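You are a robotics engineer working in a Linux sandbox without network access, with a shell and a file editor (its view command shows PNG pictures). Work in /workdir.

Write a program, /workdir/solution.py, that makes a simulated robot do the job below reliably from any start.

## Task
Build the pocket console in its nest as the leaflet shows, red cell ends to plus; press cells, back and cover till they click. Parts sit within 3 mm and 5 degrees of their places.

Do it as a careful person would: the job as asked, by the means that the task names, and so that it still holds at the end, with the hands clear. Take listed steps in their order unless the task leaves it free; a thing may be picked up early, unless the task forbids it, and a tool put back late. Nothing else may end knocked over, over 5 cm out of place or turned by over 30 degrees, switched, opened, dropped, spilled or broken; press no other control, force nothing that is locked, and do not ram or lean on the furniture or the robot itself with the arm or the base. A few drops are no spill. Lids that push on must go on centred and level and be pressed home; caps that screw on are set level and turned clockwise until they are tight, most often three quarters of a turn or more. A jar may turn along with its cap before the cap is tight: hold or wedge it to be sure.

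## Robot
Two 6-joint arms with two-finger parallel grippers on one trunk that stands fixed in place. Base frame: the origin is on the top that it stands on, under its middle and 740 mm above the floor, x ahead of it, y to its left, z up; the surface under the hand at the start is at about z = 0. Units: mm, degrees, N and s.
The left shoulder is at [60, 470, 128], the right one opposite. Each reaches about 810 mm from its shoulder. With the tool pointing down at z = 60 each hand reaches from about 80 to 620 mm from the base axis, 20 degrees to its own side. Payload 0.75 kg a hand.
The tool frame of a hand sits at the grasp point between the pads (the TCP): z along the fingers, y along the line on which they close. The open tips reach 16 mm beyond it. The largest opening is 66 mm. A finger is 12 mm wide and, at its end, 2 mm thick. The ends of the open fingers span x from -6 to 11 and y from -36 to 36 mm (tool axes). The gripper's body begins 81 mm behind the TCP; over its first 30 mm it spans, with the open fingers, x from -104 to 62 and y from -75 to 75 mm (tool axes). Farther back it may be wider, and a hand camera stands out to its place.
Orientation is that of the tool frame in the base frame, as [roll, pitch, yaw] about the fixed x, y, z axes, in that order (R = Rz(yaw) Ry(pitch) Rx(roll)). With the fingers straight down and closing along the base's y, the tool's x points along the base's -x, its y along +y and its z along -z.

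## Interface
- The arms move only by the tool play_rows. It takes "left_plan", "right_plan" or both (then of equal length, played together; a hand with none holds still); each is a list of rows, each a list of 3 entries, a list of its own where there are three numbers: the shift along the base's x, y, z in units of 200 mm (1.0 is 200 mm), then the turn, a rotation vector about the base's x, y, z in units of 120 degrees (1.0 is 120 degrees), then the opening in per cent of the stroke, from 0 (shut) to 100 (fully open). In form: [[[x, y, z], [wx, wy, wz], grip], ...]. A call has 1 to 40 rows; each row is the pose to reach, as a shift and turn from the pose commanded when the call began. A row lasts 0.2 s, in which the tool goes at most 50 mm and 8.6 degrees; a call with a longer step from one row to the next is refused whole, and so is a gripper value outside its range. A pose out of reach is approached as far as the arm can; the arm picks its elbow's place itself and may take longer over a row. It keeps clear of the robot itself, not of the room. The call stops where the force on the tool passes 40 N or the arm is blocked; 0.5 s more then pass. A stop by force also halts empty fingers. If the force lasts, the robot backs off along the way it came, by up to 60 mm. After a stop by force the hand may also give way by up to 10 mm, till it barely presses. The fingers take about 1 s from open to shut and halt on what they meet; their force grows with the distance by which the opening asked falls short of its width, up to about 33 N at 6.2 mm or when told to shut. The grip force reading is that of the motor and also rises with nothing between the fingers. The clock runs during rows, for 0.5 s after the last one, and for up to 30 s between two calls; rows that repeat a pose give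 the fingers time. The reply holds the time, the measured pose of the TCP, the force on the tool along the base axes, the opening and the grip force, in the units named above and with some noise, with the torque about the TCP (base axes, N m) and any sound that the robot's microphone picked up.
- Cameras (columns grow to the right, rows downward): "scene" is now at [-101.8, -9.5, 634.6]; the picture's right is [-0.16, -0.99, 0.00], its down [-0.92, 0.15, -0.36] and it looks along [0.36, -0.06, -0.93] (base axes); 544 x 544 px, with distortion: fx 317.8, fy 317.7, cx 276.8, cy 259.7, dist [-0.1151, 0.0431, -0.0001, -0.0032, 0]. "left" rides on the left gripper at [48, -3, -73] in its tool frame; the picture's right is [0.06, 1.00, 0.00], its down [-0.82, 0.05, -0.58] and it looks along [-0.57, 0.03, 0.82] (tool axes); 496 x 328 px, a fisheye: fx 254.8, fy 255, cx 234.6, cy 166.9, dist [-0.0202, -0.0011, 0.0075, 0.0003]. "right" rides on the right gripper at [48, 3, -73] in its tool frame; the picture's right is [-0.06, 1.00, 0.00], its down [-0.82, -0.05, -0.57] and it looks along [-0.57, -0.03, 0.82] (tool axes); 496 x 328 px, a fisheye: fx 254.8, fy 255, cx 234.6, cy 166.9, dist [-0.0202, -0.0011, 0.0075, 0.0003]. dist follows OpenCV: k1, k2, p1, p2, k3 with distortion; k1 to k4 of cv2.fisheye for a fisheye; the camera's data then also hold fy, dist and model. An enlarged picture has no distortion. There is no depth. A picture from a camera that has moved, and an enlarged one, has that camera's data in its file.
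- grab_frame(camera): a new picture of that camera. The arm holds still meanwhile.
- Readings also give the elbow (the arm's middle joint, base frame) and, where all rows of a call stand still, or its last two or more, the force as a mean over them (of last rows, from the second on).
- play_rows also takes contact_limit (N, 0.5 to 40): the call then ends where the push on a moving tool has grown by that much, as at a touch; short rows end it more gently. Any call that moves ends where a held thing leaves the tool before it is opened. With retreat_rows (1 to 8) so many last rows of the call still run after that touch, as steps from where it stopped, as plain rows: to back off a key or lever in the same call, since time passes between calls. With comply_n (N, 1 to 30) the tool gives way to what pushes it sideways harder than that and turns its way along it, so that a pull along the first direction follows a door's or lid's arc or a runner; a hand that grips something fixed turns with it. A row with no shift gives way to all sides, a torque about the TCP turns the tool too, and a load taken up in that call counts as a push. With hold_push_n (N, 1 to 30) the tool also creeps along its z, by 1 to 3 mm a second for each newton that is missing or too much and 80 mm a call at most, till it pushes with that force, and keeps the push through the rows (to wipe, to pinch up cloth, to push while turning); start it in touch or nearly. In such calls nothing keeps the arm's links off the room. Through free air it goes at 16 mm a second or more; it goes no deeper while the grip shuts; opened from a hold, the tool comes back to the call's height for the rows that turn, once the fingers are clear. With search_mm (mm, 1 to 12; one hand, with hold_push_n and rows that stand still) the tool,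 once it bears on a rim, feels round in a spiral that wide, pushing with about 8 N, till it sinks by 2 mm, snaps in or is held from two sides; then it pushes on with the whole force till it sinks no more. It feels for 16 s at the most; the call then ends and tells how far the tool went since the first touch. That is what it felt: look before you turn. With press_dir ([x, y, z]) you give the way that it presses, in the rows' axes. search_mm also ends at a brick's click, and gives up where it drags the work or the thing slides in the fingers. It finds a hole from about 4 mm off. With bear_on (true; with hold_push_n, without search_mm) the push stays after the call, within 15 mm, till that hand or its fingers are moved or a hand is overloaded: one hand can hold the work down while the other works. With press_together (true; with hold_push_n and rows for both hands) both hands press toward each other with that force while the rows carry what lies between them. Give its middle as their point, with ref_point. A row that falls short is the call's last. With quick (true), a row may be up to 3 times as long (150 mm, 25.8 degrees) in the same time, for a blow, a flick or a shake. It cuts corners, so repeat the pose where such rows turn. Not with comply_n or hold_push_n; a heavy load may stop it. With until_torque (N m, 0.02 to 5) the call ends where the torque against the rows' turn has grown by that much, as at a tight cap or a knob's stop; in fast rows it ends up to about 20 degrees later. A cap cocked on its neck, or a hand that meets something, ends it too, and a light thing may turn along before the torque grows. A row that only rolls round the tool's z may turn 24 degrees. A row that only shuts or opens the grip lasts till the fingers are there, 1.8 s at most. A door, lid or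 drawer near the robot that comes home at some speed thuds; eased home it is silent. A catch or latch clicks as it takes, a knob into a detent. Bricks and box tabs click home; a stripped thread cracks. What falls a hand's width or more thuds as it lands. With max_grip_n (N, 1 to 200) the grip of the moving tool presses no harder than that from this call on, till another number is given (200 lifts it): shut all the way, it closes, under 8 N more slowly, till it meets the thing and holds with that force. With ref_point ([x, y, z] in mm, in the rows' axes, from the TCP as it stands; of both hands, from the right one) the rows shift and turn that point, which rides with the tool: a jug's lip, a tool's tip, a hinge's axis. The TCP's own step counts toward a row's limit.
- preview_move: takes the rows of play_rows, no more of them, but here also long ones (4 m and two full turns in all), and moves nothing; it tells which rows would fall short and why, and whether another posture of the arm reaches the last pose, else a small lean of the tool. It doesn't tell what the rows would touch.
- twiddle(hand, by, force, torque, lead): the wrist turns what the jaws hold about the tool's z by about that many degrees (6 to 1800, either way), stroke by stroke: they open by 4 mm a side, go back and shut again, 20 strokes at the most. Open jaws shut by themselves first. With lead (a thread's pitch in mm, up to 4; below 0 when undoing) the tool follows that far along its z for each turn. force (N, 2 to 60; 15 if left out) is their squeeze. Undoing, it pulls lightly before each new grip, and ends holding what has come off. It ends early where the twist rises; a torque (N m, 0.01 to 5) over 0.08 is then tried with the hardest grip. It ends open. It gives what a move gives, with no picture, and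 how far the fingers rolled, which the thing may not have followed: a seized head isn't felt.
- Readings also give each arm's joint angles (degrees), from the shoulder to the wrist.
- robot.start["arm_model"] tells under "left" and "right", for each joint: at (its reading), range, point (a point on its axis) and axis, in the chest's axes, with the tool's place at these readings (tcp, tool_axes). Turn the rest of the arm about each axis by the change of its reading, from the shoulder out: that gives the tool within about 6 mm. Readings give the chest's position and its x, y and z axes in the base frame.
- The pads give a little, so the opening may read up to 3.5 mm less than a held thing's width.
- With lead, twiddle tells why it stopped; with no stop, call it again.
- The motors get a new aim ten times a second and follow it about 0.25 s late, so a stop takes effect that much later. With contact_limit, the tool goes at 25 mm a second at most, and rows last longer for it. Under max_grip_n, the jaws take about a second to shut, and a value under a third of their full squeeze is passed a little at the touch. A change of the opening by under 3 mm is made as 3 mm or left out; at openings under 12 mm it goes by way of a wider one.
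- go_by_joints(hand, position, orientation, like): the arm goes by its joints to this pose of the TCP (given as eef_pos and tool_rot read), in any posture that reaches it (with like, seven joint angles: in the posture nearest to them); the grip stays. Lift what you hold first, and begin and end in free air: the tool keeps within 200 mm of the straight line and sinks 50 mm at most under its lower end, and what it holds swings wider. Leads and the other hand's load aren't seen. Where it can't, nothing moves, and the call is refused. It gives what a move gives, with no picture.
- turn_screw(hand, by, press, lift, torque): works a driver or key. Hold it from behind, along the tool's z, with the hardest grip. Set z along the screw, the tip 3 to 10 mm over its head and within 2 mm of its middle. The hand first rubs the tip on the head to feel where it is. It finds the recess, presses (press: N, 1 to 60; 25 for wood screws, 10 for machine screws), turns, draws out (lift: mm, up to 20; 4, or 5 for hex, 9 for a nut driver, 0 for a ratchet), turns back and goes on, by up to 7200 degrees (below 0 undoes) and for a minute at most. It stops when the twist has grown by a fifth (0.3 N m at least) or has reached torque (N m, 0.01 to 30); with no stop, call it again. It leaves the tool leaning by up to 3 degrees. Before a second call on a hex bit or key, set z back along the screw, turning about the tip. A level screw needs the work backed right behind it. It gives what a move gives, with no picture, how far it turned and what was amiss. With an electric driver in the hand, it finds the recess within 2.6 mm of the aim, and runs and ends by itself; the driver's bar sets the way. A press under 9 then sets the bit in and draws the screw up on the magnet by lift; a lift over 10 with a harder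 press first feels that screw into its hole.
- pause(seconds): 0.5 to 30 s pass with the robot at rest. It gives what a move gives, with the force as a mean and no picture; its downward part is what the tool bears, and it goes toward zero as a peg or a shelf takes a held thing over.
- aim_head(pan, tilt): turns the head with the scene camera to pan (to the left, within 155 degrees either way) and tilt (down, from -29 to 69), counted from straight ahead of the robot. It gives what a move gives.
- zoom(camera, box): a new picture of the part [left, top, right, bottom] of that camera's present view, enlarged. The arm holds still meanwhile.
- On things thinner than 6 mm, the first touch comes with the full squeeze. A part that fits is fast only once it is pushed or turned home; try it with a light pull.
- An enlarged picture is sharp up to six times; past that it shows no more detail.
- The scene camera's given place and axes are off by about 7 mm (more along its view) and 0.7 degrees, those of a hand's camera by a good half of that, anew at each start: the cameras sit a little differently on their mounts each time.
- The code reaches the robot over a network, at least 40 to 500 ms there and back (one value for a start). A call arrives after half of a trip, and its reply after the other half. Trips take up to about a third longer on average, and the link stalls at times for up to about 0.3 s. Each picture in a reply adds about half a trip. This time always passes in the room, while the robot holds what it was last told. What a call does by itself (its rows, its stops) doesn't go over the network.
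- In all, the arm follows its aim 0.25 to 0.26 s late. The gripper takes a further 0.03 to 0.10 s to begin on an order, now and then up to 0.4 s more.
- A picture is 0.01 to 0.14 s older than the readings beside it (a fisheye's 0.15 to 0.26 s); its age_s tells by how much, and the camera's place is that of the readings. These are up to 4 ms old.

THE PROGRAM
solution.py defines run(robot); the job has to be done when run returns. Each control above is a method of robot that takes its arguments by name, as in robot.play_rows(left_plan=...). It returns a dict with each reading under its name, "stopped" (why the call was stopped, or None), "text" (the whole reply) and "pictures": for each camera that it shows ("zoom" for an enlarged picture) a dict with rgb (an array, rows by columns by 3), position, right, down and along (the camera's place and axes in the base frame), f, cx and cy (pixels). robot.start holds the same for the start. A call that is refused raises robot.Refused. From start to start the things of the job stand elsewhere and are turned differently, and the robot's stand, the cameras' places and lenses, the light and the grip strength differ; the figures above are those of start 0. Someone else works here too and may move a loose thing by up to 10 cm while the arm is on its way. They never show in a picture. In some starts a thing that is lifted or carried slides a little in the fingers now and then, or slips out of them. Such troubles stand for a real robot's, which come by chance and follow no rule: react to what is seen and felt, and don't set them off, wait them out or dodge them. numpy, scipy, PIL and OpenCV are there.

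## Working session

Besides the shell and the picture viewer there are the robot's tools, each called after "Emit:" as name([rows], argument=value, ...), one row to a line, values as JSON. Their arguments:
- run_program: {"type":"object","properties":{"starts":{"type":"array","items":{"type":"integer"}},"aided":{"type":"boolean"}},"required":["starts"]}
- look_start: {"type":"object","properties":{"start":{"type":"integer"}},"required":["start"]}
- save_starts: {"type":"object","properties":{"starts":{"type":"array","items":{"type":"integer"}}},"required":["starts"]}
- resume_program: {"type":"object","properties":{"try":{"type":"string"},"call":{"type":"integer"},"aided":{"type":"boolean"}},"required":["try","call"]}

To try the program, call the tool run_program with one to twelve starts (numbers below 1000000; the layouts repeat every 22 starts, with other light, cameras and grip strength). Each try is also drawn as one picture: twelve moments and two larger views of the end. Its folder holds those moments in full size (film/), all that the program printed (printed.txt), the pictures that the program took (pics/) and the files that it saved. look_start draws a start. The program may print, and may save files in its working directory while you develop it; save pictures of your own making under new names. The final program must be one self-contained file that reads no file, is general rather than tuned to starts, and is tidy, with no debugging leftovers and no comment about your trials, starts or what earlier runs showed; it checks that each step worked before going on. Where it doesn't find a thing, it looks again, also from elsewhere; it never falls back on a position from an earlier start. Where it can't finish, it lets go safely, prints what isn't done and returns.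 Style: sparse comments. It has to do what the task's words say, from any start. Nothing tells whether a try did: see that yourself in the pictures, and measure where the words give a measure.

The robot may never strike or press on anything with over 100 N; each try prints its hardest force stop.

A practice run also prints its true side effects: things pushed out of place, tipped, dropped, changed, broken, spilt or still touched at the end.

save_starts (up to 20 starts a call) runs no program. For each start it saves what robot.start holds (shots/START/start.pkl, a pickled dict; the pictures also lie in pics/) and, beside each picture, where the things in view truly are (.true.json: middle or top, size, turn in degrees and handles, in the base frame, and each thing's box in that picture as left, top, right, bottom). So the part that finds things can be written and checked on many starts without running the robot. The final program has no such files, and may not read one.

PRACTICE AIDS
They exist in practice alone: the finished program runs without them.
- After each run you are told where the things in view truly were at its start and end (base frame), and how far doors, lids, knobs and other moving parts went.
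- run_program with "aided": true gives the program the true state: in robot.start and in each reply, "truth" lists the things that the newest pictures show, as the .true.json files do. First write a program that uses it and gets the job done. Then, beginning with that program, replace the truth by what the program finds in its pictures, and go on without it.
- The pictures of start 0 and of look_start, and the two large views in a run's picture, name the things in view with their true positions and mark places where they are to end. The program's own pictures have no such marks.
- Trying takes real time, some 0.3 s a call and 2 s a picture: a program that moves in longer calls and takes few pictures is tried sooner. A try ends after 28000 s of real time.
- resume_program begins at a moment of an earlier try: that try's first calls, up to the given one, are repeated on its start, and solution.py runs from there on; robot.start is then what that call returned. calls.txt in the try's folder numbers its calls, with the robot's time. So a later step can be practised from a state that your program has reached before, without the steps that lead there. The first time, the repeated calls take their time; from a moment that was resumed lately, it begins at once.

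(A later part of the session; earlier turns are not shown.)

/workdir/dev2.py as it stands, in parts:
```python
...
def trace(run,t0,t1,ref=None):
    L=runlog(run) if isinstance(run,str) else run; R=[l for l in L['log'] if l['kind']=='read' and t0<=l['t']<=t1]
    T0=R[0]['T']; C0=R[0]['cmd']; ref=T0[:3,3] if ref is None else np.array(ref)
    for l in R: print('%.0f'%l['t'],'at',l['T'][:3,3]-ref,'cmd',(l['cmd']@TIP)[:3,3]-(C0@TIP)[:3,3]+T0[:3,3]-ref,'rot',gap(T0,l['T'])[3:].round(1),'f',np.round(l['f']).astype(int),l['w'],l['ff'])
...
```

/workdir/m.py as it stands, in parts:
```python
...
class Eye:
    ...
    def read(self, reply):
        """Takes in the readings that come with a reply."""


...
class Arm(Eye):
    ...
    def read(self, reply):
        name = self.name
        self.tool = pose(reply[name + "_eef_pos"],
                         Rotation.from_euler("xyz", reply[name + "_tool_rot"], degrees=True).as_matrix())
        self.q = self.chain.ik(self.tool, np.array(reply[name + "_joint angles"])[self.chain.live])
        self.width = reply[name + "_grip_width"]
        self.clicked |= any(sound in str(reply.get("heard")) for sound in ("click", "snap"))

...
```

Emit:
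run_program(starts=[5,6,7,9,10,11,12,13,14,15,17,3])

```text
start 5: the program ran to its end; ended at 1411 s after 1236 calls; force stops 0; side effects: none; picture: runs/022_start5/film.png
truly, at the start (base frame, mm): screen module middle [188.0, -221.0, 14.0], turned -90.0 degrees; small speaker middle [170.0, -167.0, 9.0], turned -175.0 degrees; cross keycap middle [191.0, -281.0, 16.0], turned -90.0 degrees; round orange keycap middle [223.0, -163.0, 6.0], turned 91.0 degrees; round teal keycap middle [70.0, -345.0, 10.0], turned -14.0 degrees; shoulder keycap middle [86.0, -233.0, 15.0], turned -90.0 degrees; shoulder keycap middle [86.0, -297.0, 15.0], turned -90.0 degrees; round contact pad middle [191.0, -327.0, 13.0], turned -90.0 degrees; oval contact pad middle [135.0, -325.0, 13.0], turned -90.0 degrees; console main board middle [157.0, 199.0, 20.0], turned -90.0 degrees; small cell middle [99.0, 152.0, 14.0], turned -90.0 degrees; small cell middle [67.0, 152.0, 14.0], turned -90.0 degrees; console back middle [231.0, 199.0, 12.0], turned -90.0 degrees; battery cover middle [83.0, 244.0, 15.0], turned -90.0 degrees; pocket console leaflet middle [430.0, -27.0, 133.0], turned -87.0 degrees; console face middle [170.0, -30.0, 29.0], turned -90.0 degrees
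truly, at the end (base frame, mm): shoulder keycap middle [73.0, -299.0, 8.0], turned -87.0 degrees; console back middle [170.0, -30.0, 40.0], turned -90.0 degrees; battery cover middle [170.0, -30.0, 50.0], turned -90.0 degrees; key tray middle [136.0, -268.0, 15.0], turned -90.0 degrees; board tray middle [155.0, 199.0, 15.0], turned -90.0 degrees; yellow cloth middle [290.0, 486.0, 16.0], its own corners [[265.0, 555.0, 1.0], [214.0, 472.0, 1.0], [344.0, 367.0, 1.0], [384.0, 545.0, 1.0]], 34% lying open; orange t-shirt middle [298.0, -530.0, 30.0], its own corners (two of the hem, then the upper outer ends) [[221.0, -510.0, 2.0], [288.0, -559.0, 5.0], [286.0, -616.0, 1.0], [243.0, -441.0, 1.0]], the middle of its top edge [396.0, -555.0, 9.0], 18% lying open; console face middle [170.0, -30.0, 29.0], turned -90.0 degrees; assembly nest middle [170.0, -30.0, 13.0], turned -90.0 degrees; teal handheld middle [220.0, 660.0, 9.0], turned 0.0 degrees; pocket console leaflet middle [430.0, -27.0, 133.0], turned -87.0 degrees; brown mailer right inner wall middle [76.0, 719.0, 2.0], turned to 0.0 degrees (shut 90.0, open 0.0)
truly, parts that move: brown mailer right inner wall turns from 90 (shut) to 0 (open) degrees: 0 at the start, 0 to 0 on the way, 0 at the end
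gave up right shoulder key the fingers did not get round the right shoulder key

start 6: the program ran to its end; ended at 1395 s after 1098 calls; force stops 0; side effects: none; picture: runs/022_start6/film.png
truly, at the start (base frame, mm): screen module middle [192.0, -219.0, 14.0], turned -90.0 degrees; small speaker middle [61.0, -190.0, 11.0], turned -177.0 degrees; cross keycap middle [194.0, -279.0, 16.0], turned -90.0 degrees; round orange keycap middle [121.0, -217.0, 10.0], turned 68.0 degrees; round teal keycap middle [69.0, -335.0, 10.0], turned 149.0 degrees; shoulder keycap middle [90.0, -231.0, 15.0], turned -90.0 degrees; shoulder keycap middle [90.0, -295.0, 15.0], turned -90.0 degrees; round contact pad middle [194.0, -325.0, 13.0], turned -90.0 degrees; oval contact pad middle [138.0, -323.0, 13.0], turned -90.0 degrees; console main board middle [147.0, 196.0, 20.0], turned -81.0 degrees; small cell middle [97.0, 142.0, 14.0], turned -81.0 degrees; small cell middle [66.0, 137.0, 14.0], turned -81.0 degrees; console back middle [220.0, 208.0, 12.0], turned -81.0 degrees; battery cover middle [67.0, 230.0, 15.0], turned -81.0 degrees; pocket console leaflet middle [433.0, -83.0, 133.0], turned -81.0 degrees; console face middle [170.0, -30.0, 29.0], turned -90.0 degrees
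truly, at the end (base frame, mm): console back middle [170.0, -30.0, 40.0], turned -90.0 degrees; battery cover middle [170.0, -30.0, 50.0], turned -90.0 degrees; key tray middle [140.0, -265.0, 15.0], turned -90.0 degrees; board tray middle [145.0, 196.0, 15.0], turned -81.0 degrees; yellow cloth middle [290.0, 486.0, 16.0], its own corners [[265.0, 555.0, 1.0], [214.0, 472.0, 1.0], [344.0, 367.0, 1.0], [384.0, 545.0, 1.0]], 34% lying open; orange t-shirt middle [298.0, -530.0, 30.0], its own corners (two of the hem, then the upper outer ends) [[221.0, -510.0, 2.0], [288.0, -559.0, 5.0], [286.0, -616.0, 1.0], [243.0, -441.0, 1.0]], the middle of its top edge [396.0, -555.0, 9.0], 18% lying open; console face middle [170.0, -30.0, 29.0], turned -90.0 degrees; pocket console leaflet middle [433.0, -83.0, 133.0], turned -81.0 degrees; assembly nest middle [170.0, -30.0, 13.0], turned -90.0 degrees; teal handheld middle [220.0, 660.0, 9.0], turned 0.0 degrees

start 7: the program ran to its end; ended at 1334 s after 1194 calls; force stops 0; side effects: none; picture: runs/022_start7/film.png
truly, at the start (base frame, mm): screen module middle [192.0, -219.0, 14.0], turned -90.0 degrees; small speaker middle [111.0, -178.0, 12.0], turned 36.0 degrees; cross keycap middle [57.0, -213.0, 14.0], turned 53.0 degrees; round orange keycap middle [239.0, -187.0, 6.0], turned -69.0 degrees; round teal keycap middle [65.0, -290.0, 10.0], turned -79.0 degrees; shoulder keycap middle [90.0, -231.0, 15.0], turned -90.0 degrees; shoulder keycap middle [90.0, -295.0, 15.0], turned -90.0 degrees; round contact pad middle [194.0, -325.0, 13.0], turned -90.0 degrees; oval contact pad middle [138.0, -323.0, 13.0], turned -90.0 degrees; console main board middle [151.0, 212.0, 20.0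], turned -107.0 degrees; small cell middle [82.0, 185.0, 14.0], turned -107.0 degrees; small cell middle [52.0, 195.0, 14.0], turned -107.0 degrees; console back middle [227.0, 172.0, 12.0], turned 78.0 degrees; battery cover middle [94.0, 278.0, 15.0], turned -107.0 degrees; pocket console leaflet middle [426.0, -77.0, 133.0], turned -92.0 degrees; console face middle [170.0, -30.0, 29.0], turned -90.0 degrees
truly, at the end (base frame, mm): console back middle [170.0, -29.0, 40.0], turned 90.0 degrees; battery cover middle [170.0, -29.0, 50.0], turned -90.0 degrees; key tray middle [140.0, -265.0, 15.0], turned -90.0 degrees; board tray middle [149.0, 213.0, 15.0], turned -107.0 degrees; yellow cloth middle [289.0, 487.0, 16.0], its own corners [[265.0, 555.0, 1.0], [214.0, 472.0, 1.0], [344.0, 367.0, 1.0], [384.0, 545.0, 1.0]], 34% lying open; orange t-shirt middle [299.0, -530.0, 30.0], its own corners (two of the hem, then the upper outer ends) [[221.0, -509.0, 2.0], [288.0, -559.0, 5.0], [286.0, -615.0, 1.0], [243.0, -441.0, 1.0]], the middle of its top edge [396.0, -555.0, 9.0], 18% lying open; console face middle [170.0, -29.0, 29.0], turned -90.0 degrees; pocket console leaflet middle [426.0, -77.0, 133.0], turned -92.0 degrees; assembly nest middle [170.0, -30.0, 13.0], turned -90.0 degrees; teal handheld middle [220.0, 660.0, 9.0], turned 0.0 degrees

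start 9: the program ran to its end; ended at 902 s after 813 calls; force stops 0; side effects: console front is still touched; picture: runs/022_start9/film.png
truly, at the start (base frame, mm): screen module middle [192.0, -219.0, 14.0], turned -90.0 degrees; small speaker middle [132.0, -366.0, 9.0], turned -117.0 degrees; cross keycap middle [194.0, -279.0, 16.0], turned -90.0 degrees; round orange keycap middle [52.0, -204.0, 16.0], turned 30.0 degrees; round teal keycap middle [123.0, -224.0, 10.0], turned 88.0 degrees; shoulder keycap middle [90.0, -231.0, 15.0], turned -90.0 degrees; shoulder keycap middle [90.0, -295.0, 15.0], turned -90.0 degrees; round contact pad middle [194.0, -325.0, 13.0], turned -90.0 degrees; oval contact pad middle [138.0, -323.0, 13.0], turned -90.0 degrees; console main board middle [132.0, 227.0, 20.0], turned -91.0 degrees; small cell middle [73.0, 182.0, 14.0], turned -91.0 degrees; small cell middle [41.0, 182.0, 14.0], turned -91.0 degrees; console back middle [206.0, 226.0, 12.0], turned -91.0 degrees; battery cover middle [58.0, 274.0, 15.0], turned -91.0 degrees; yellow cloth middle [290.0, 486.0, 16.0], its own corners [[265.0, 555.0, 1.0], [214.0, 472.0, 1.0], [344.0, 367.0, 1.0], [384.0, 545.0, 1.0]], 34% lying open; pocket console leaflet middle [430.0, -29.0, 133.0], turned -97.0 degrees
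truly, at the end (base frame, mm): shoulder keycap middle [152.0, 358.0, 169.0], turned 1.0 degrees; shoulder keycap middle [256.0, 359.0, 170.0], turned 1.0 degrees; console main board middle [204.0, 330.0, 180.0], turned 1.0 degrees; small cell middle [73.0, 182.0, 14.0], turned -91.0 degrees; small cell middle [41.0, 182.0, 14.0], turned -91.0 degrees; console back middle [206.0, 226.0, 12.0], turned -91.0 degrees; battery cover middle [58.0, 274.0, 15.0], turned -91.0 degrees; console face middle [204.0, 330.0, 171.0], turned 1.0 degrees; key tray middle [140.0, -264.0, 15.0], turned -90.0 degrees; board tray middle [130.0, 227.0, 15.0], turned -91.0 degrees; yellow cloth middle [290.0, 486.0, 16.0], its own corners [[265.0, 555.0, 1.0], [214.0, 472.0, 1.0], [344.0, 367.0, 1.0], [384.0, 545.0, 1.0]], 34% lying open; orange t-shirt middle [298.0, -530.0, 30.0], its own corners (two of the hem, then the upper outer ends) [[221.0, -510.0, 2.0], [288.0, -559.0, 5.0], [286.0, -616.0, 1.0], [243.0, -441.0, 1.0]], the middle of its top edge [396.0, -555.0, 9.0], 18% lying open; assembly nest middle [170.0, -30.0, 13.0], turned -90.0 degrees; teal handheld middle [220.0, 660.0, 9.0], turned 0.0 degrees; pocket console leaflet middle [430.0, -29.0, 133.0], turned -97.0 degrees
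gave up board the face was not found

start 10: the program ran to its end; ended at 1189 s after 1108 calls; force stops 0; side effects: none; picture: runs/022_start10/film.png
truly, at the start (base frame, mm): screen module middle [192.0, -219.0, 14.0], turned -90.0 degrees; small speaker middle [187.0, -275.0, 14.0], turned 29.0 degrees; cross keycap middle [141.0, -163.0, 11.0], turned 146.0 degrees; round orange keycap middle [74.0, -335.0, 10.0], turned 165.0 degrees; round teal keycap middle [72.0, -197.0, 10.0], turned 69.0 degrees; shoulder keycap middle [90.0, -231.0, 15.0], turned -90.0 degrees; shoulder keycap middle [90.0, -295.0, 15.0], turned -90.0 degrees; round contact pad middle [194.0, -325.0, 13.0], turned -90.0 degrees; oval contact pad middle [138.0, -323.0, 13.0], turned -90.0 degrees; console main board middle [138.0, 216.0, 20.0], turned -68.0 degrees; small cell middle [101.0, 152.0, 14.0], turned -68.0 degrees; small cell middle [72.0, 140.0, 14.0], turned -68.0 degrees; console back middle [207.0, 243.0, 12.0], turned -68.0 degrees; battery cover middle [52.0, 231.0, 15.0], turned -68.0 degrees; yellow cloth middle [290.0, 486.0, 16.0], its own corners [[265.0, 555.0, 1.0], [214.0, 472.0, 1.0], [344.0, 367.0, 1.0], [384.0, 545.0, 1.0]], 34% lying open; teal handheld middle [220.0, 660.0, 9.0], turned 0.0 degrees
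truly, at the end (base frame, mm): console back middle [170.0, -30.0, 40.0], turned -90.0 degrees; battery cover middle [170.0, -30.0, 50.0], turned -91.0 degrees; key tray middle [140.0, -265.0, 15.0], turned -90.0 degrees; board tray middle [136.0, 215.0, 15.0], turned -68.0 degrees; yellow cloth middle [290.0, 486.0, 16.0], its own corners [[265.0, 555.0, 1.0], [214.0, 472.0, 1.0], [344.0, 367.0, 1.0], [384.0, 545.0, 1.0]], 34% lying open; orange t-shirt middle [298.0, -530.0, 30.0], its own corners (two of the hem, then the upper outer ends) [[221.0, -510.0, 2.0], [288.0, -559.0, 5.0], [286.0, -616.0, 1.0], [243.0, -441.0, 1.0]], the middle of its top edge [396.0, -555.0, 9.0], 18% lying open; console face middle [170.0, -30.0, 29.0], turned -90.0 degrees; pocket console leaflet middle [430.0, -92.0, 133.0], turned -93.0 degrees; assembly nest middle [170.0, -30.0, 13.0], turned -90.0 degrees; teal handheld middle [220.0, 660.0, 9.0], turned 0.0 degrees

start 11: the program ran to its end; ended at 1457 s after 1107 calls; force stops 0; side effects: none; picture: runs/022_start11/film.png
truly, at the start (base frame, mm): screen module middle [192.0, -169.0, 14.0], turned -90.0 degrees; small speaker middle [43.0, -121.0, 9.0], turned 129.0 degrees; cross keycap middle [92.0, -317.0, 11.0], turned -175.0 degrees; round orange keycap middle [77.0, -130.0, 10.0], turned -17.0 degrees; round teal keycap middle [58.0, -207.0, 10.0], turned 64.0 degrees; shoulder keycap middle [90.0, -181.0, 15.0], turned -90.0 degrees; shoulder keycap middle [90.0, -245.0, 15.0], turned -90.0 degrees; round contact pad middle [194.0, -275.0, 13.0], turned -90.0 degrees; oval contact pad middle [138.0, -273.0, 13.0], turned -90.0 degrees; console main board middle [145.0, 248.0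, 20.0], turned -95.0 degrees; small cell middle [83.0, 207.0, 14.0], turned -95.0 degrees; small cell middle [51.0, 210.0, 14.0], turned -95.0 degrees; console back middle [219.0, 242.0, 12.0], turned -95.0 degrees; battery cover middle [75.0, 300.0, 15.0], turned -95.0 degrees; pocket console leaflet middle [414.0, -60.0, 133.0], turned -92.0 degrees; console face middle [170.0, 20.0, 29.0], turned -90.0 degrees
truly, at the end (base frame, mm): shoulder keycap middle [197.0, -31.0, 27.0], turned -90.0 degrees; console back middle [170.0, 20.0, 42.0], turned -90.0 degrees; battery cover middle [170.0, 20.0, 51.0], turned -90.0 degrees; board tray middle [143.0, 249.0, 15.0], turned -95.0 degrees; key tray middle [140.0, -215.0, 15.0], turned -90.0 degrees; orange t-shirt middle [299.0, -480.0, 30.0], its own corners (two of the hem, then the upper outer ends) [[221.0, -459.0, 2.0], [288.0, -509.0, 5.0], [286.0, -565.0, 1.0], [243.0, -391.0, 1.0]], the middle of its top edge [396.0, -505.0, 9.0], 18% lying open; yellow cloth middle [289.0, 537.0, 16.0], its own corners [[265.0, 605.0, 1.0], [214.0, 522.0, 1.0], [344.0, 417.0, 1.0], [384.0, 595.0, 1.0]], 34% lying open; pocket console leaflet middle [414.0, -60.0, 133.0], turned -92.0 degrees; console face middle [170.0, 21.0, 29.0], turned -90.0 degrees; assembly nest middle [170.0, 20.0, 13.0], turned -90.0 degrees; teal handheld middle [220.0, 710.0, 9.0], turned 0.0 degrees

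start 12: the program ran to its end; ended at 1898 s after 1387 calls; force stops 0; side effects: none; picture: runs/022_start12/film.png
truly, at the start (base frame, mm): screen module middle [192.0, -219.0, 14.0], turned -90.0 degrees; small speaker middle [62.0, -339.0, 11.0], turned -168.0 degrees; cross keycap middle [128.0, -251.0, 14.0], turned -112.0 degrees; round orange keycap middle [206.0, -181.0, 10.0], turned -90.0 degrees; round teal keycap middle [69.0, -164.0, 6.0], turned -104.0 degrees; shoulder keycap middle [90.0, -231.0, 15.0], turned -90.0 degrees; shoulder keycap middle [90.0, -295.0, 15.0], turned -90.0 degrees; round contact pad middle [194.0, -325.0, 13.0], turned -90.0 degrees; oval contact pad middle [138.0, -323.0, 13.0], turned -90.0 degrees; console main board middle [160.0, 216.0, 20.0], turned -101.0 degrees; small cell middle [95.0, 181.0, 14.0], turned -101.0 degrees; small cell middle [63.0, 187.0, 14.0], turned -101.0 degrees; console back middle [233.0, 202.0, 12.0], turned -101.0 degrees; battery cover middle [96.0, 274.0, 15.0], turned -101.0 degrees; pocket console leaflet middle [415.0, -142.0, 133.0], turned -77.0 degrees; console face middle [170.0, -30.0, 29.0], turned -90.0 degrees
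truly, at the end (base frame, mm): console back middle [170.0, -29.0, 40.0], turned -90.0 degrees; battery cover middle [170.0, -29.0, 50.0], turned -90.0 degrees; key tray middle [140.0, -266.0, 15.0], turned -90.0 degrees; board tray middle [158.0, 216.0, 15.0], turned -101.0 degrees; yellow cloth middle [289.0, 487.0, 16.0], its own corners [[265.0, 555.0, 1.0], [214.0, 472.0, 1.0], [344.0, 367.0, 1.0], [384.0, 545.0, 1.0]], 34% lying open; orange t-shirt middle [299.0, -530.0, 30.0], its own corners (two of the hem, then the upper outer ends) [[221.0, -509.0, 2.0], [288.0, -559.0, 5.0], [286.0, -615.0, 1.0], [243.0, -441.0, 1.0]], the middle of its top edge [396.0, -555.0, 9.0], 18% lying open; pocket console leaflet middle [415.0, -142.0, 133.0], turned -77.0 degrees; console face middle [170.0, -29.0, 29.0], turned -90.0 degrees; assembly nest middle [170.0, -30.0, 13.0], turned -90.0 degrees; teal handheld middle [220.0, 660.0, 9.0], turned 0.0 degrees

start 13: the program ran to its end; ended at 1430 s after 1107 calls; force stops 0; side effects: none; picture: runs/022_start13/film.png
truly, at the start (base frame, mm): screen module middle [178.0, -218.0, 14.0], turned -87.0 degrees; small speaker middle [52.0, -194.0, 8.0], turned 113.0 degrees; cross keycap middle [111.0, -179.0, 14.0], turned 145.0 degrees; round orange keycap middle [126.0, -248.0, 16.0], turned -87.0 degrees; round teal keycap middle [181.0, -297.0, 10.0], turned 2.0 degrees; shoulder keycap middle [76.0, -235.0, 15.0], turned -87.0 degrees; shoulder keycap middle [80.0, -299.0, 15.0], turned -87.0 degrees; round contact pad middle [186.0, -323.0, 13.0], turned -87.0 degrees; oval contact pad middle [130.0, -324.0, 13.0], turned -87.0 degrees; console main board middle [150.0, 211.0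, 20.0], turned -111.0 degrees; small cell middle [80.0, 189.0, 14.0], turned -111.0 degrees; small cell middle [50.0, 200.0, 14.0], turned -111.0 degrees; console back middle [219.0, 184.0, 12.0], turned -111.0 degrees; battery cover middle [98.0, 280.0, 15.0], turned -111.0 degrees; yellow cloth middle [289.0, 487.0, 16.0], its own corners [[265.0, 555.0, 1.0], [214.0, 472.0, 1.0], [344.0, 367.0, 1.0], [384.0, 545.0, 1.0]], 34% lying open; orange t-shirt middle [299.0, -530.0, 30.0], its own corners (two of the hem, then the upper outer ends) [[221.0, -509.0, 2.0], [288.0, -559.0, 5.0], [286.0, -615.0, 1.0], [243.0, -441.0, 1.0]], the middle of its top edge [396.0, -555.0, 9.0], 18% lying open
truly, at the end (base frame, mm): console back middle [170.0, -29.0, 40.0], turned -90.0 degrees; battery cover middle [170.0, -29.0, 50.0], turned -90.0 degrees; key tray middle [128.0, -266.0, 15.0], turned -87.0 degrees; board tray middle [149.0, 211.0, 15.0], turned -111.0 degrees; yellow cloth middle [289.0, 487.0, 16.0], its own corners [[265.0, 555.0, 1.0], [214.0, 472.0, 1.0], [344.0, 367.0, 1.0], [384.0, 545.0, 1.0]], 34% lying open; orange t-shirt middle [299.0, -530.0, 30.0], its own corners (two of the hem, then the upper outer ends) [[221.0, -509.0, 2.0], [288.0, -559.0, 5.0], [286.0, -615.0, 1.0], [243.0, -441.0, 1.0]], the middle of its top edge [396.0, -555.0, 9.0], 18% lying open; console face middle [170.0, -29.0, 29.0], turned -90.0 degrees; assembly nest middle [170.0, -30.0, 13.0], turned -90.0 degrees; teal handheld middle [220.0, 660.0, 9.0], turned 0.0 degrees; pocket console leaflet middle [426.0, -29.0, 133.0], turned -93.0 degrees

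start 14: the program ran to its end; ended at 1434 s after 1240 calls; force stops 0; side effects: none; picture: runs/022_start14/film.png
truly, at the start (base frame, mm): screen module middle [192.0, -219.0, 14.0], turned -90.0 degrees; small speaker middle [141.0, -282.0, 14.0], turned -87.0 degrees; cross keycap middle [77.0, -186.0, 10.0], turned -63.0 degrees; round orange keycap middle [61.0, -337.0, 10.0], turned 176.0 degrees; round teal keycap middle [44.0, -250.0, 6.0], turned -85.0 degrees; shoulder keycap middle [90.0, -231.0, 15.0], turned -90.0 degrees; shoulder keycap middle [90.0, -295.0, 15.0], turned -90.0 degrees; round contact pad middle [194.0, -325.0, 13.0], turned -90.0 degrees; oval contact pad middle [138.0, -323.0, 13.0], turned -90.0 degrees; console main board middle [147.0, 205.0, 20.0], turned -103.0 degrees; small cell middle [80.0, 173.0, 14.0], turned -103.0 degrees; small cell middle [49.0, 180.0, 14.0], turned -103.0 degrees; console back middle [219.0, 189.0, 12.0], turned -103.0 degrees; battery cover middle [84.0, 266.0, 15.0], turned -103.0 degrees; yellow cloth middle [289.0, 487.0, 16.0], its own corners [[265.0, 555.0, 1.0], [214.0, 472.0, 1.0], [344.0, 367.0, 1.0], [384.0, 545.0, 1.0]], 34% lying open; orange t-shirt middle [299.0, -530.0, 30.0], its own corners (two of the hem, then the upper outer ends) [[221.0, -509.0, 2.0], [288.0, -559.0, 5.0], [286.0, -615.0, 1.0], [243.0, -441.0, 1.0]], the middle of its top edge [396.0, -555.0, 9.0], 18% lying open
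truly, at the end (base frame, mm): console back middle [170.0, -30.0, 40.0], turned -90.0 degrees; battery cover middle [170.0, -30.0, 50.0], turned -90.0 degrees; key tray middle [140.0, -265.0, 15.0], turned -90.0 degrees; board tray middle [145.0, 206.0, 15.0], turned -103.0 degrees; yellow cloth middle [289.0, 487.0, 16.0], its own corners [[265.0, 555.0, 1.0], [214.0, 472.0, 1.0], [344.0, 367.0, 1.0], [384.0, 545.0, 1.0]], 34% lying open; orange t-shirt middle [299.0, -530.0, 30.0], its own corners (two of the hem, then the upper outer ends) [[221.0, -509.0, 2.0], [288.0, -559.0, 5.0], [286.0, -615.0, 1.0], [243.0, -441.0, 1.0]], the middle of its top edge [396.0, -555.0, 9.0], 18% lying open; console face middle [170.0, -30.0, 29.0], turned -90.0 degrees; assembly nest middle [170.0, -30.0, 13.0], turned -90.0 degrees; teal handheld middle [220.0, 660.0, 9.0], turned 0.0 degrees; pocket console leaflet middle [416.0, 22.0, 133.0], turned -93.0 degrees

start 15: the program ran to its end; ended at 1308 s after 1025 calls; force stops 0; side effects: none; picture: runs/022_start15/film.png
truly, at the start (base frame, mm): screen module middle [192.0, -219.0, 14.0], turned -90.0 degrees; small speaker middle [31.0, -193.0, 4.0], turned 9.0 degrees; cross keycap middle [194.0, -279.0, 16.0], turned -90.0 degrees; round orange keycap middle [161.0, -278.0, 10.0], turned 27.0 degrees; round teal keycap middle [133.0, -179.0, 10.0], turned -44.0 degrees; shoulder keycap middle [90.0, -231.0, 15.0], turned -90.0 degrees; shoulder keycap middle [90.0, -295.0, 15.0], turned -90.0 degrees; round contact pad middle [194.0, -325.0, 13.0], turned -90.0 degrees; oval contact pad middle [138.0, -323.0, 13.0], turned -90.0 degrees; console main board middle [131.0, 191.0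, 20.0], turned -85.0 degrees; small cell middle [77.0, 140.0, 14.0], turned -85.0 degrees; small cell middle [45.0, 138.0, 14.0], turned -85.0 degrees; console back middle [205.0, 197.0, 12.0], turned -85.0 degrees; battery cover middle [53.0, 231.0, 15.0], turned -85.0 degrees; pocket console leaflet middle [419.0, -69.0, 133.0], turned -79.0 degrees; console face middle [170.0, -30.0, 29.0], turned -90.0 degrees
truly, at the end (base frame, mm): cross keycap middle [166.0, -81.0, 23.0], turned -90.0 degrees; shoulder keycap middle [197.0, 21.0, 27.0], turned -89.0 degrees; shoulder keycap middle [197.0, -83.0, 27.0], turned -89.0 degrees; oval contact pad middle [175.0, 20.0, 29.0], turned -63.0 degrees; console main board middle [169.0, -31.0, 38.0], turned -90.0 degrees; small cell middle [182.0, -31.0, 41.0], turned -89.0 degrees; small cell middle [156.0, -31.0, 40.0], turned -91.0 degrees; console back middle [127.0, 11.0, 28.0], turned -94.0 degrees; battery cover middle [53.0, 231.0, 15.0], turned -85.0 degrees; key tray middle [140.0, -265.0, 15.0], turned -90.0 degrees; board tray middle [129.0, 191.0, 15.0], turned -85.0 degrees; yellow cloth middle [290.0, 486.0, 16.0], its own corners [[265.0, 555.0, 1.0], [214.0, 472.0, 1.0], [344.0, 367.0, 1.0], [384.0, 545.0, 1.0]], 34% lying open; orange t-shirt middle [298.0, -530.0, 30.0], its own corners (two of the hem, then the upper outer ends) [[221.0, -510.0, 2.0], [288.0, -559.0, 5.0], [286.0, -616.0, 1.0], [243.0, -441.0, 1.0]], the middle of its top edge [396.0, -555.0, 9.0], 18% lying open; console face middle [170.0, -31.0, 29.0], turned -90.0 degrees; pocket console leaflet middle [419.0, -69.0, 133.0], turned -79.0 degrees; assembly nest middle [170.0, -30.0, 13.0], turned -90.0 degrees
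gave up back the face was not found

start 17: the program ran to its end; ended at 1430 s after 1136 calls; force stops 0; side effects: none; picture: runs/022_start17/film.png
truly, at the start (base frame, mm): screen module middle [192.0, -219.0, 14.0], turned -90.0 degrees; small speaker middle [65.0, -349.0, 11.0], turned -17.0 degrees; cross keycap middle [69.0, -187.0, 10.0], turned 8.0 degrees; round orange keycap middle [188.0, -159.0, 6.0], turned -12.0 degrees; round teal keycap middle [112.0, -186.0, 10.0], turned -180.0 degrees; shoulder keycap middle [90.0, -231.0, 15.0], turned -90.0 degrees; shoulder keycap middle [90.0, -295.0, 15.0], turned -90.0 degrees; round contact pad middle [194.0, -325.0, 13.0], turned -90.0 degrees; oval contact pad middle [138.0, -323.0, 13.0], turned -90.0 degrees; console main board middle [134.0, 199.0, 20.0], turned -100.0 degrees; small cell middle [69.0, 163.0, 14.0], turned -100.0 degrees; small cell middle [38.0, 168.0, 14.0], turned -100.0 degrees; console back middle [207.0, 186.0, 12.0], turned -100.0 degrees; battery cover middle [69.0, 256.0, 15.0], turned -100.0 degrees; pocket console leaflet middle [429.0, -36.0, 133.0], turned -93.0 degrees; console face middle [170.0, -30.0, 29.0], turned -90.0 degrees
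truly, at the end (base frame, mm): console back middle [170.0, -30.0, 40.0], turned -90.0 degrees; battery cover middle [170.0, -30.0, 50.0], turned -90.0 degrees; key tray middle [140.0, -265.0, 15.0], turned -90.0 degrees; board tray middle [132.0, 199.0, 15.0], turned -100.0 degrees; yellow cloth middle [290.0, 486.0, 16.0], its own corners [[265.0, 555.0, 1.0], [214.0, 472.0, 1.0], [344.0, 367.0, 1.0], [384.0, 545.0, 1.0]], 34% lying open; orange t-shirt middle [298.0, -530.0, 30.0], its own corners (two of the hem, then the upper outer ends) [[221.0, -510.0, 2.0], [288.0, -559.0, 5.0], [286.0, -616.0, 1.0], [243.0, -441.0, 1.0]], the middle of its top edge [396.0, -555.0, 9.0], 18% lying open; console face middle [170.0, -30.0, 29.0], turned -90.0 degrees; assembly nest middle [170.0, -30.0, 13.0], turned -90.0 degrees; teal handheld middle [220.0, 660.0, 9.0], turned 0.0 degrees; pocket console leaflet middle [429.0, -36.0, 133.0], turned -93.0 degrees

start 3: the program ran to its end; ended at 1098 s after 895 calls; force stops 0; side effects: console front is still touched; picture: runs/022_start3/film.png
truly, at the start (base frame, mm): screen module middle [195.0, -216.0, 14.0], turned -89.0 degrees; small speaker middle [110.0, -347.0, 8.0], turned 47.0 degrees; cross keycap middle [199.0, -276.0, 16.0], turned -89.0 degrees; round orange keycap middle [84.0, -186.0, 10.0], turned 4.0 degrees; round teal keycap middle [190.0, -160.0, 6.0], turned -10.0 degrees; shoulder keycap middle [93.0, -231.0, 15.0], turned -89.0 degrees; shoulder keycap middle [95.0, -295.0, 15.0], turned -89.0 degrees; round contact pad middle [200.0, -322.0, 13.0], turned -89.0 degrees; oval contact pad middle [144.0, -322.0, 13.0], turned -89.0 degrees; console main board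 middle [158.0, 196.0, 20.0], turned -83.0 degrees; small cell middle [107.0, 143.0, 14.0], turned -83.0 degrees; small cell middle [75.0, 139.0, 14.0], turned -83.0 degrees; console back middle [232.0, 206.0, 12.0], turned -83.0 degrees; battery cover middle [79.0, 232.0, 15.0], turned -83.0 degrees; yellow cloth middle [290.0, 486.0, 16.0], its own corners [[265.0, 555.0, 1.0], [214.0, 472.0, 1.0], [344.0, 367.0, 1.0], [384.0, 545.0, 1.0]], 34% lying open; key tray middle [144.0, -263.0, 15.0], turned -89.0 degrees
truly, at the end (base frame, mm): shoulder keycap middle [150.0, 359.0, 167.0], turned 1.0 degrees; shoulder keycap middle [254.0, 362.0, 169.0], turned 1.0 degrees; console main board middle [202.0, 333.0, 180.0], turned 2.0 degrees; small cell middle [107.0, 143.0, 14.0], turned -83.0 degrees; small cell middle [75.0, 139.0, 14.0], turned -83.0 degrees; console back middle [232.0, 206.0, 12.0], turned -83.0 degrees; battery cover middle [79.0, 232.0, 15.0], turned -83.0 degrees; console face middle [203.0, 333.0, 170.0], turned 1.0 degrees; key tray middle [144.0, -264.0, 15.0], turned -89.0 degrees; board tray middle [156.0, 196.0, 15.0], turned -83.0 degrees; yellow cloth middle [290.0, 486.0, 16.0], its own corners [[265.0, 555.0, 1.0], [214.0, 472.0, 1.0], [344.0, 367.0, 1.0], [384.0, 545.0, 1.0]], 34% lying open; orange t-shirt middle [298.0, -530.0, 30.0], its own corners (two of the hem, then the upper outer ends) [[221.0, -510.0, 2.0], [288.0, -559.0, 5.0], [286.0, -616.0, 1.0], [243.0, -441.0, 1.0]], the middle of its top edge [396.0, -555.0, 9.0], 18% lying open; assembly nest middle [170.0, -30.0, 13.0], turned -90.0 degrees; teal handheld middle [220.0, 660.0, 9.0], turned 0.0 degrees; pocket console leaflet middle [430.0, 23.0, 133.0], turned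 -85.0 degrees; brown mailer right inner wall middle [76.0, 719.0, 2.0], turned to 0.0 degrees (shut 90.0, open 0.0)
truly, parts that move: brown mailer right inner wall turns from 90 (shut) to 0 (open) degrees: 0 at the start, 0 to 0 on the way, 0 at the end
gave up board the face was not found
```

```bash
cd /workdir && for s in 9 3; do n=$(grep -n "choose_grasp left board" runs/022_start$s/say.txt | head -1 | cut -d: -f1); sed -n "$n,+26p" runs/022_start$s/say.txt | grep -v "align" | sed 's/  */ /g' | cut -c1-130; done; cat runs/022_*/say.txt | grep -c DRIFT; cat runs/022_*/say.txt | grep "NO READ\|pic heard" | sort | uniq -c
```

```text
 788+0 #187 choose_grasp left board [0] -> (grip48/0.8 <0.0 0.0 -0.9 l180> 56)
 795 #188 obs left board tray 0.9 238 [ 0.25 -0.28 -0.2 -0.04 -0.02 0.04] [-0.15 0.06 0.08]
 797+4 #189 creep <132.5 227.3 19.5 l180> [4] -> None [-0.2 -0.16 -0.28] [ 0.2 -0.1 0.1]
 801+6 #189 guide <132.5 227.3 13.5 l180> [6] -> -1.05 [ 0.57 -0.28 1.05] [ 0.5 -0. 0.1]
 in hand #190 True [0.87, 0.87] [ 0.07 -0.11 0.02 0.28 -0.26 0.17] at [-0.45 -0.11 -7.57] hold z -7.59 w 47.0
 808+3 #190 guide <131.6 227.8 17.1 l180> [3] -> -0.35 [-1.47 1.28 -0.35] [-0.8 -0.1 -0. ]
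 788+26 #190 pick left board [17] -> None
 in hand #191 True [0.86, 0.88] [ 0.01 -0. 0.02 -0.46 0.01 -0.05] at [-0.44 -0.11 -7.56] hold z -7.59 w 47.0
 819 #192 obs left face 0.67 263 [ 0.51 0.01 -0.33 0.21 1.24 -0.3 ] [-0.33 0.03 0.09]
 822 #193 obs left face 0.67 93 [ 0.01 0.19 0.52 0.15 -0. 0.5 ] [-0.27 -0.06 -0.23]
 in hand #194 True [0.85, 0.88] [ 0.02 -0. -0.01 0.18 -0.09 0.02] at [-0.42 -0.12 -7.57] hold z -7.59 w 47.0
 826+5 #194 creep <169.8 -29.2 38.0 l180> [5] -> None [-0.04 -0.06 0.8 ] [-0.2 -0.1 0. ]
 in hand #195 True [0.86, 0.84] [ 0.05 0.01 -0.07 0.51 -0.65 -0.01] at [-0.38 -0.1 -7.64] hold z -7.59 w 47.0
 831+0 #195 creep <169.9 -29.2 36.9 l179> [0] -> None [-0.01 -0.05 -0.27] [ 0.4 -0.6 0. ]
 831+6 #195 guide <169.9 -29.2 31.0 l179> [6] -> -0.35 [-0.09 -0.07 0.35] [ 1. -0.5 -0. ]
 838+2 #195 creep <169.8 -29.1 37.8 l180> [2] -> None [ 0.29 -0.01 0.89] [-0.4 -0.1 0.1]
 837+4 #195 let_go left face [4] -> None
 813+28 #195 seat left <0.0 0.0 33.3 l0> [19] -> None
 847 #199 SITS board [inf inf] [ 0.1 0.2 -0.3 -1. 0.5 0. ] 0.19 
 754+93 #199 attempt board [45] -> False
 847+16 #205 study board [169.84 -29.46 38.28] [3] -> False
 863+12 #210 look_round [1] -> !! the face was not found
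 847+27 #210 locate board [4] -> !! the face was not found
 847+27 #210 attempt board [4] -> !! the face was not found
 927+0 #198 choose_grasp left board [0] -> (grip48/0.8 <0.0 0.0 -0.9 l180> 56)
 933 #199 obs left board tray 0.91 244 [ 1.42 0.22 0.63 0.29 -0.21 0.11] [-0.2 0.04 -0.42]
 935+2 #200 creep <160.5 196.5 19.6 l180> [2] -> None [ 0.18 0.3 -1.32] [ 0.1 0.1 -0.2]
 937+5 #200 guide <160.5 196.5 13.6 l180> [5] -> -0.38 [ 0.41 -0.55 0.38] [ 0.5 0.2 -0.1]
 in hand #201 True [0.91, 0.9] [-0.21 -0.19 0.02 0.19 -0.25 0.04] at [-0.88 -0.18 -6.61] hold z -6.63 w 47.0
 944+5 #201 guide <160.1 197.1 18.2 l180> [4] -> 0.13 [-0.21 0.26 0.13] [-1. -0.3 -0.1]
 927+23 #201 pick left board [15] -> None
 in hand #202 True [0.91, 0.91] [-0. 0. 0.03 -0.37 -0.11 -0.06] at [-0.88 -0.18 -6.58] hold z -6.63 w 47.0
 956 #203 obs left face 0.69 247 [ 0.64 -0.39 -0.6 0.11 0.3 -0.21] [-0.42 0.19 0.09]
 959 #204 obs left face 0.75 202 [-1.04 -0.76 -0.15 -0.06 -0.63 1.02] [0.22 0.42 0.1 ]
 in hand #205 True [0.91, 0.91] [ 0.03 -0.01 -0.04 0.28 0.03 0. ] at [-0.86 -0.18 -6.62] hold z -6.63 w 47.0
 EXTRA {} stopped in row 5 (left hand): the held thing left the tool; the commanded pose is now the measured one
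 950+12 #205 seat left <0.0 0.0 33.3 l0> [3] -> !! the left arm was stopped: stopped in row 5 (left hand): the held thing left the
 892+70 #205 attempt board [25] -> !! the left arm was stopped: stopped in row 5 (left hand): the held thing left the tool; the co
 962+4 #205 recover [3] -> None
 970 #206 obs scene face 0.63 163 [-0.92 0.51 2.68 1.4 -1.37 0.34] [ 0.15 -0.16 -0.85]
 970 #207 obs scene key tray 0.79 327 [-0.04 0.36 -0.18 0.03 0.1 0.03] [ 0.05 -0.24 -0.21]
 970 #208 obs scene board tray 0.83 328 [-0.04 -0.35 -0.07 -0.05 -0.01 -0.02] [ 0.04 0.05 -0.05]
 966+4 #208 look_round [1] -> None
 979 #209 obs left face 0.57 167 [ 1.94 0.51 -0.04 0.17 -0.18 -0.11] [-0.74 -0.03 -0.04]
 984 #211 obs left face 0.63 212 [ 0.05 -0.06 -0.64 0.48 -0.32 0.19] [-0.28 -0.02 0.1 ]
 990 #213 obs left face 0.62 205 [-0.83 -0.71 0.06 0.26 -0. 0.2 ] [ 0.14 0.24 -0.04]
 970+20 #214 study board [168.75 -28. 35.19] [4] -> True
 970+20 #214 locate board [4] -> None
 990+0 #214 choose_grasp left board [0] -> (grip48/0.8 <0.0 0.0 -0.9 l180> 56)
1001 #215 obs left face 0.76 106 [-0.49 -0.8 -0.53 0.43 0.11 -0.41] [0.2 0.51 0.07]
0
      1 NO READINGS ['stopped', 'text', '3.17 times; it has an f, cx and cy of its own', 'pictures']
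      3 NO READINGS ['stopped', 'text', '3.22 times; it has an f, cx and cy of its own', 'pictures']
      1 NO READINGS ['stopped', 'text', '3.26 times; it has an f, cx and cy of its own', 'pictures']
      2 NO READINGS ['stopped', 'text', '3.27 times; it has an f, cx and cy of its own', 'pictures']
      3 NO READINGS ['stopped', 'text', '3.28 times; it has an f, cx and cy of its own', 'pictures']
      2 NO READINGS ['stopped', 'text', '3.29 times; it has an f, cx and cy of its own', 'pictures']
      2 NO READINGS ['stopped', 'text', '3.30 times; it has an f, cx and cy of its own', 'pictures']
      2 NO READINGS ['stopped', 'text', '3.31 times; it has an f, cx and cy of its own', 'pictures']
      1 NO READINGS ['stopped', 'text', '3.33 times; it has an f, cx and cy of its own', 'pictures']
      3 NO READINGS ['stopped', 'text', '3.36 times; it has an f, cx and cy of its own', 'pictures']
      3 NO READINGS ['stopped', 'text', '3.37 times; it has an f, cx and cy of its own', 'pictures']
      1 NO READINGS ['stopped', 'text', '3.39 times; it has an f, cx and cy of its own', 'pictures']
```

```bash
cd /workdir && cat src/c_cam.py; cat runs/022_start9/pics/$(ls runs/022_start9/pics | grep zoom.json | sed -n 20p); echo; cat runs/022_start9/pics/$(ls runs/022_start9/pics | grep right.json | sed -n 5p); echo; n=$(grep -n "choose_grasp left board" runs/022_start3/say.txt | sed -n 2p | cut -d: -f1); sed -n "$n,+26p" runs/022_start3/say.txt | grep -v "align\|obs" | sed 's/  */ /g' | cut -c1-130; cat > t.py <<'E'
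exec(open('dev2.py').read())
trace('022_start9',795,843,ref=[0,0,0])
E
python t.py | awk '$1<809 || $1>830' | cut -c1-130
```

```text
# ---------------------------------------------------------------- pictures

class View:
    """A picture with its lens; T is the camera's pose in the frame that is worked in."""

    def __init__(self, data):
        self.rgb = np.asarray(data["rgb"])
        self.f = np.array([data["f"], data.get("fy", data["f"])], float)
        self.c = np.array([data["cx"], data["cy"]], float)
        self.k = np.asarray(data["dist"], float) if "dist" in data else None
        self.fisheye = data.get("model") == "fisheye"
        u, _, v = np.linalg.svd(np.array([data["right"], data["down"], data["along"]], float).T)
        self.T = pose(data["position"], u @ v)
        self.size, self.slopes = np.array(self.rgb.shape[1::-1]), {}

    def pixel(self, local):
        xy = local[..., :2] / np.maximum(local[..., 2:], 1e-3)
        if self.k is not None:
            k, r2 = self.k, np.sum(xy ** 2, -1, keepdims=True) + 1e-12
            if self.fisheye:
                a = np.arctan(np.sqrt(r2))
                xy = xy / np.sqrt(r2) * a * (1 + k[0] * a ** 2 + k[1] * a ** 4 + k[2] * a ** 6 + k[3] * a ** 8)
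            else:
                cross = 2 * xy[..., :1] * xy[..., 1:]
                xy = xy * (1 + k[0] * r2 + k[1] * r2 ** 2) + cross * k[[2, 3]] + (r2 + 2 * xy ** 2) * k[[3, 2]]
        return xy * self.f + self.c

    def project(self, points):
        return self.pixel(apply(inv(self.T), points))

    def rays(self, pixels):
        xy = (np.asarray(pixels, float) - self.c) / self.f
        if self.k is not None:
            flat = xy.reshape(-1, 1, 2)
            undo = cv2.fisheye.undistortPoints if self.fisheye else cv2.undistortPoints
            xy = undo(flat, np.eye(3), self.k).reshape(xy.shape)
        return unit(np.concatenate([xy, np.ones_like(xy[..., :1])], -1)) @ self.T[:3, :3].T

    def on_level(self, pixels, z):
        d = self.rays(pixels)
        return self.T[:3, 3] + d * (z - self.T[2, 3]) / np.minimum(d[..., 2:], -1e-3)

    def inside(self, pixels, margin=0):
        return np.all((pixels >= margin) & (pixels <= self.size - 1 - margin), -1)

    def gradients(self, blur):
        """Colour gradients at a blur, evened out over enlargement and shade."""
        blur = max(blur, np.clip(self.f[0] / 900, 0.9, 2.0))
        if blur not in self.slopes:
            smooth = cv2.GaussianBlur(self.rgb.astype(np.float32), (0, 0), blur)
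            gain = blur / 0.9 * np.clip(100 / (smooth.mean(2, keepdims=True) + 1), 1, 3) ** 0.5
            self.slopes[blur] = [cv2.Sobel(smooth, -1, 1 - k, k) / 8 * gain.astype(np.float32) for k in (0, 1)]
        return self.slopes[blur]
{"position": [-100.0, 0.0, 635.4], "right": [0.0001, -1.0, 0.0], "down": [-0.9269, -0.0001, -0.3752], "along": [0.3752, 0.0, -0.9269], "f": 1063.5, "cx": 218.3, "cy": 297.3, "age_s": 0.041}
{"position": [78.8, -25.3, 146.4], "right": [0.0405, 0.9989, 0.0235], "down": [0.6943, -0.0451, 0.7184], "along": [0.7186, -0.0128, -0.6953], "f": 254.8, "cx": 234.6, "cy": 166.9, "fy": 255.0, "dist": [-0.0202, -0.0011, 0.0075, 0.0003], "model": "fisheye", "age_s": 0.22}
 990+0 #214 choose_grasp left board [0] -> (grip48/0.8 <0.0 0.0 -0.9 l180> 56)
1003+2 #216 creep <186.8 -28.7 41.3 l176> [2] -> None [-0.01 -0.19 -0.51] [ 0.5 0.1 -0. ]
1005+6 #216 guide <187.1 -28.5 35.3 l176> [5] -> -1.71 [-0.6 -0.62 1.71] [ 0.5 0.1 -0. ]
 in hand #217 True [0.92, 0.91] [ 0.25 -0.13 -0.07 0.75 -0.22 0.04] at [-0.48 -0.12 -8.18] hold z -8.11 w 47.0
1012+4 #217 guide <187.6 -27.8 38.5 l176> [3] -> -0.29 [-0.17 0.48 -0.29] [-0.5 -0.1 -0.1]
 990+27 #217 pick left board [14] -> None
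 in hand #218 True [0.91, 0.91] [ 0.02 -0.05 0.08 -0.52 0.1 -0. ] at [-0.46 -0.17 -8.1 ] hold z -8.11 w 47.0
 in hand #221 True [0.91, 0.9] [-0.01 0.03 -0.03 0.19 0.06 -0.02] at [-0.47 -0.14 -8.13] hold z -8.11 w 47.0
1027+1 #221 creep <169.3 -29.5 37.3 l179> [1] -> None [ 0.08 -0.47 -0.06] [-0.4 0.1 -0.1]
 in hand #222 True [0.9, 0.88] [ 0.01 -0.03 -0.02 0.13 -0.04 0.01] at [-0.46 -0.17 -8.15] hold z -8.11 w 47.0
1028+1 #222 creep <169.4 -29.6 36.3 l179> [1] -> None [-0.17 0.17 0.12] [-0.1 -0.1 -0.1]
1029+6 #222 guide <169.4 -29.6 30.4 l179> [6] -> -0.11 [ 0.11 -0.26 0.11] [ 0.2 -0. -0.1]
1037+4 #222 creep <169.2 -29.1 37.3 l179> [4] -> None [-0.62 -0.19 0.42] [-0.6 -0.3 -0. ]
1036+7 #222 let_go left face [6] -> None
1017+26 #222 seat left <0.0 0.0 33.3 l0> [17] -> None
1050 #226 SITS board [inf inf] [-0.1 0.3 -0.1 -0.2 0. 0.1] 0.16 
 970+80 #226 attempt board [37] -> False
1050+16 #232 study board [169.01 -29.66 38.43] [3] -> False
1066+11 #237 look_round [1] -> !! the face was not found
1050+27 #237 locate board [4] -> !! the face was not found
1050+27 #237 attempt board [4] -> !! the face was not found
797 at [132.26 226.29  27.59] cmd [132.26 226.29  27.59] rot [0. 0. 0.] f [-2  1  2] 55.1 0.0
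798 at [133.36 228.21  23.15] cmd [132.33 229.31  20.82] rot [-0.6 -0.1 -0.1] f [-1 -1  6] 55.1 0.0
799 at [132.18 226.37  19.74] cmd [130.96 226.72  18.69] rot [-0.6 -0.1 -0.1] f [0 1 5] 55.1 0.1
800 at [132.09 226.5   19.65] cmd [132.12 228.1   20.6 ] rot [-0.5 -0.1 -0.1] f [ 1 -4  0] 55.1 0.0
801 at [132.68 227.44  19.74] cmd [132.46 228.48  21.16] rot [-0.4  0.  -0. ] f [-1  1 -1] 55.1 0.1
802 at [133.17 227.81  17.85] cmd [132.42 225.15  18.14] rot [-0.1  0.1 -0.1] f [-4  7  3] 55.1 0.0
803 at [133.45 227.03  17.36] cmd [132.4  223.35  16.89] rot [-0.   0.1 -0.1] f [-2  9  1] 55.1 0.0
804 at [132.33 225.9   16.44] cmd [130.18 227.98  14.58] rot [-0.4  0.  -0.2] f [ 2 -4  4] 55.1 0.1
805 at [131.94 227.56  14.33] cmd [131.48 229.73  12.03] rot [-0.5 -0.1 -0.2] f [-1 -3  5] 55.1 0.0
806 at [131.91 227.37  12.71] cmd [131.67 230.1   10.09] rot [-0.8 -0.1 -0.2] f [ 1 -2  7] 55.1 0.0
807 at [131.9  227.59  12.42] cmd [131.44 228.82  11.32] rot [-0.7 -0.1 -0.1] f [-1  2  4] 55.1 0.0
808 at [131.61 227.81  12.12] cmd [131.44 228.82  11.32] rot [-0.6 -0.1 -0.2] f [-1  4  1] 47.0 21.8
831 at [169.85 -29.14  37.17] cmd [172.45 -31.73  52.8 ] rot [-0.4  0.   0.6] f [ 1 -5  0] 47.0 22.0
832 at [169.66 -29.31  35.17] cmd [172.16 -30.71  50.45] rot [-0.6 -0.1  0.6] f [  4 -14   1] 47.0 21.4
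833 at [169.76 -28.83  32.27] cmd [173.3  -30.26  47.65] rot [-0.6 -0.1  0.6] f [  4 -14   0] 47.0 22.0
834 at [169.85 -29.28  32.26] cmd [172.42 -30.33  45.41] rot [-0.8 -0.1  0.6] f [  3 -11   1] 47.0 22.1
835 at [169.96 -29.84  31.86] cmd [172.11 -30.38  43.88] rot [-1.  -0.2  0.7] f [  2 -10   2] 47.0 21.7
836 at [169.94 -29.12  30.55] cmd [172.51 -30.2   42.71] rot [-0.9 -0.1  0.7] f [  4 -18   5] 47.0 22.1
837 at [169.94 -29.14  30.65] cmd [172.41 -30.8   43.78] rot [-1.  -0.1  0.7] f [ 0 -2 -2] 47.0 22.2
838 at [169.76 -29.12  30.76] cmd [172.41 -30.8   43.78] rot [-0.9 -0.2  0.7] f [-1  6 -4] 48.4 0.1
839 at [169.77 -30.2   34.87] cmd [173.4  -32.46  47.24] rot [-0.9 -0.2  0.6] f [-4 16 -4] 48.4 0.2
840 at [169.47 -29.07  36.87] cmd [174.11 -31.87  53.05] rot [-0.5 -0.1  0.6] f [-2 10 -5] 48.4 0.1
841 at [168.88 -27.45  47.99] cmd [172.37 -30.6   72.04] rot [0.1 0.1 0.7] f [  4 -20  -2] 48.4 0.1
```

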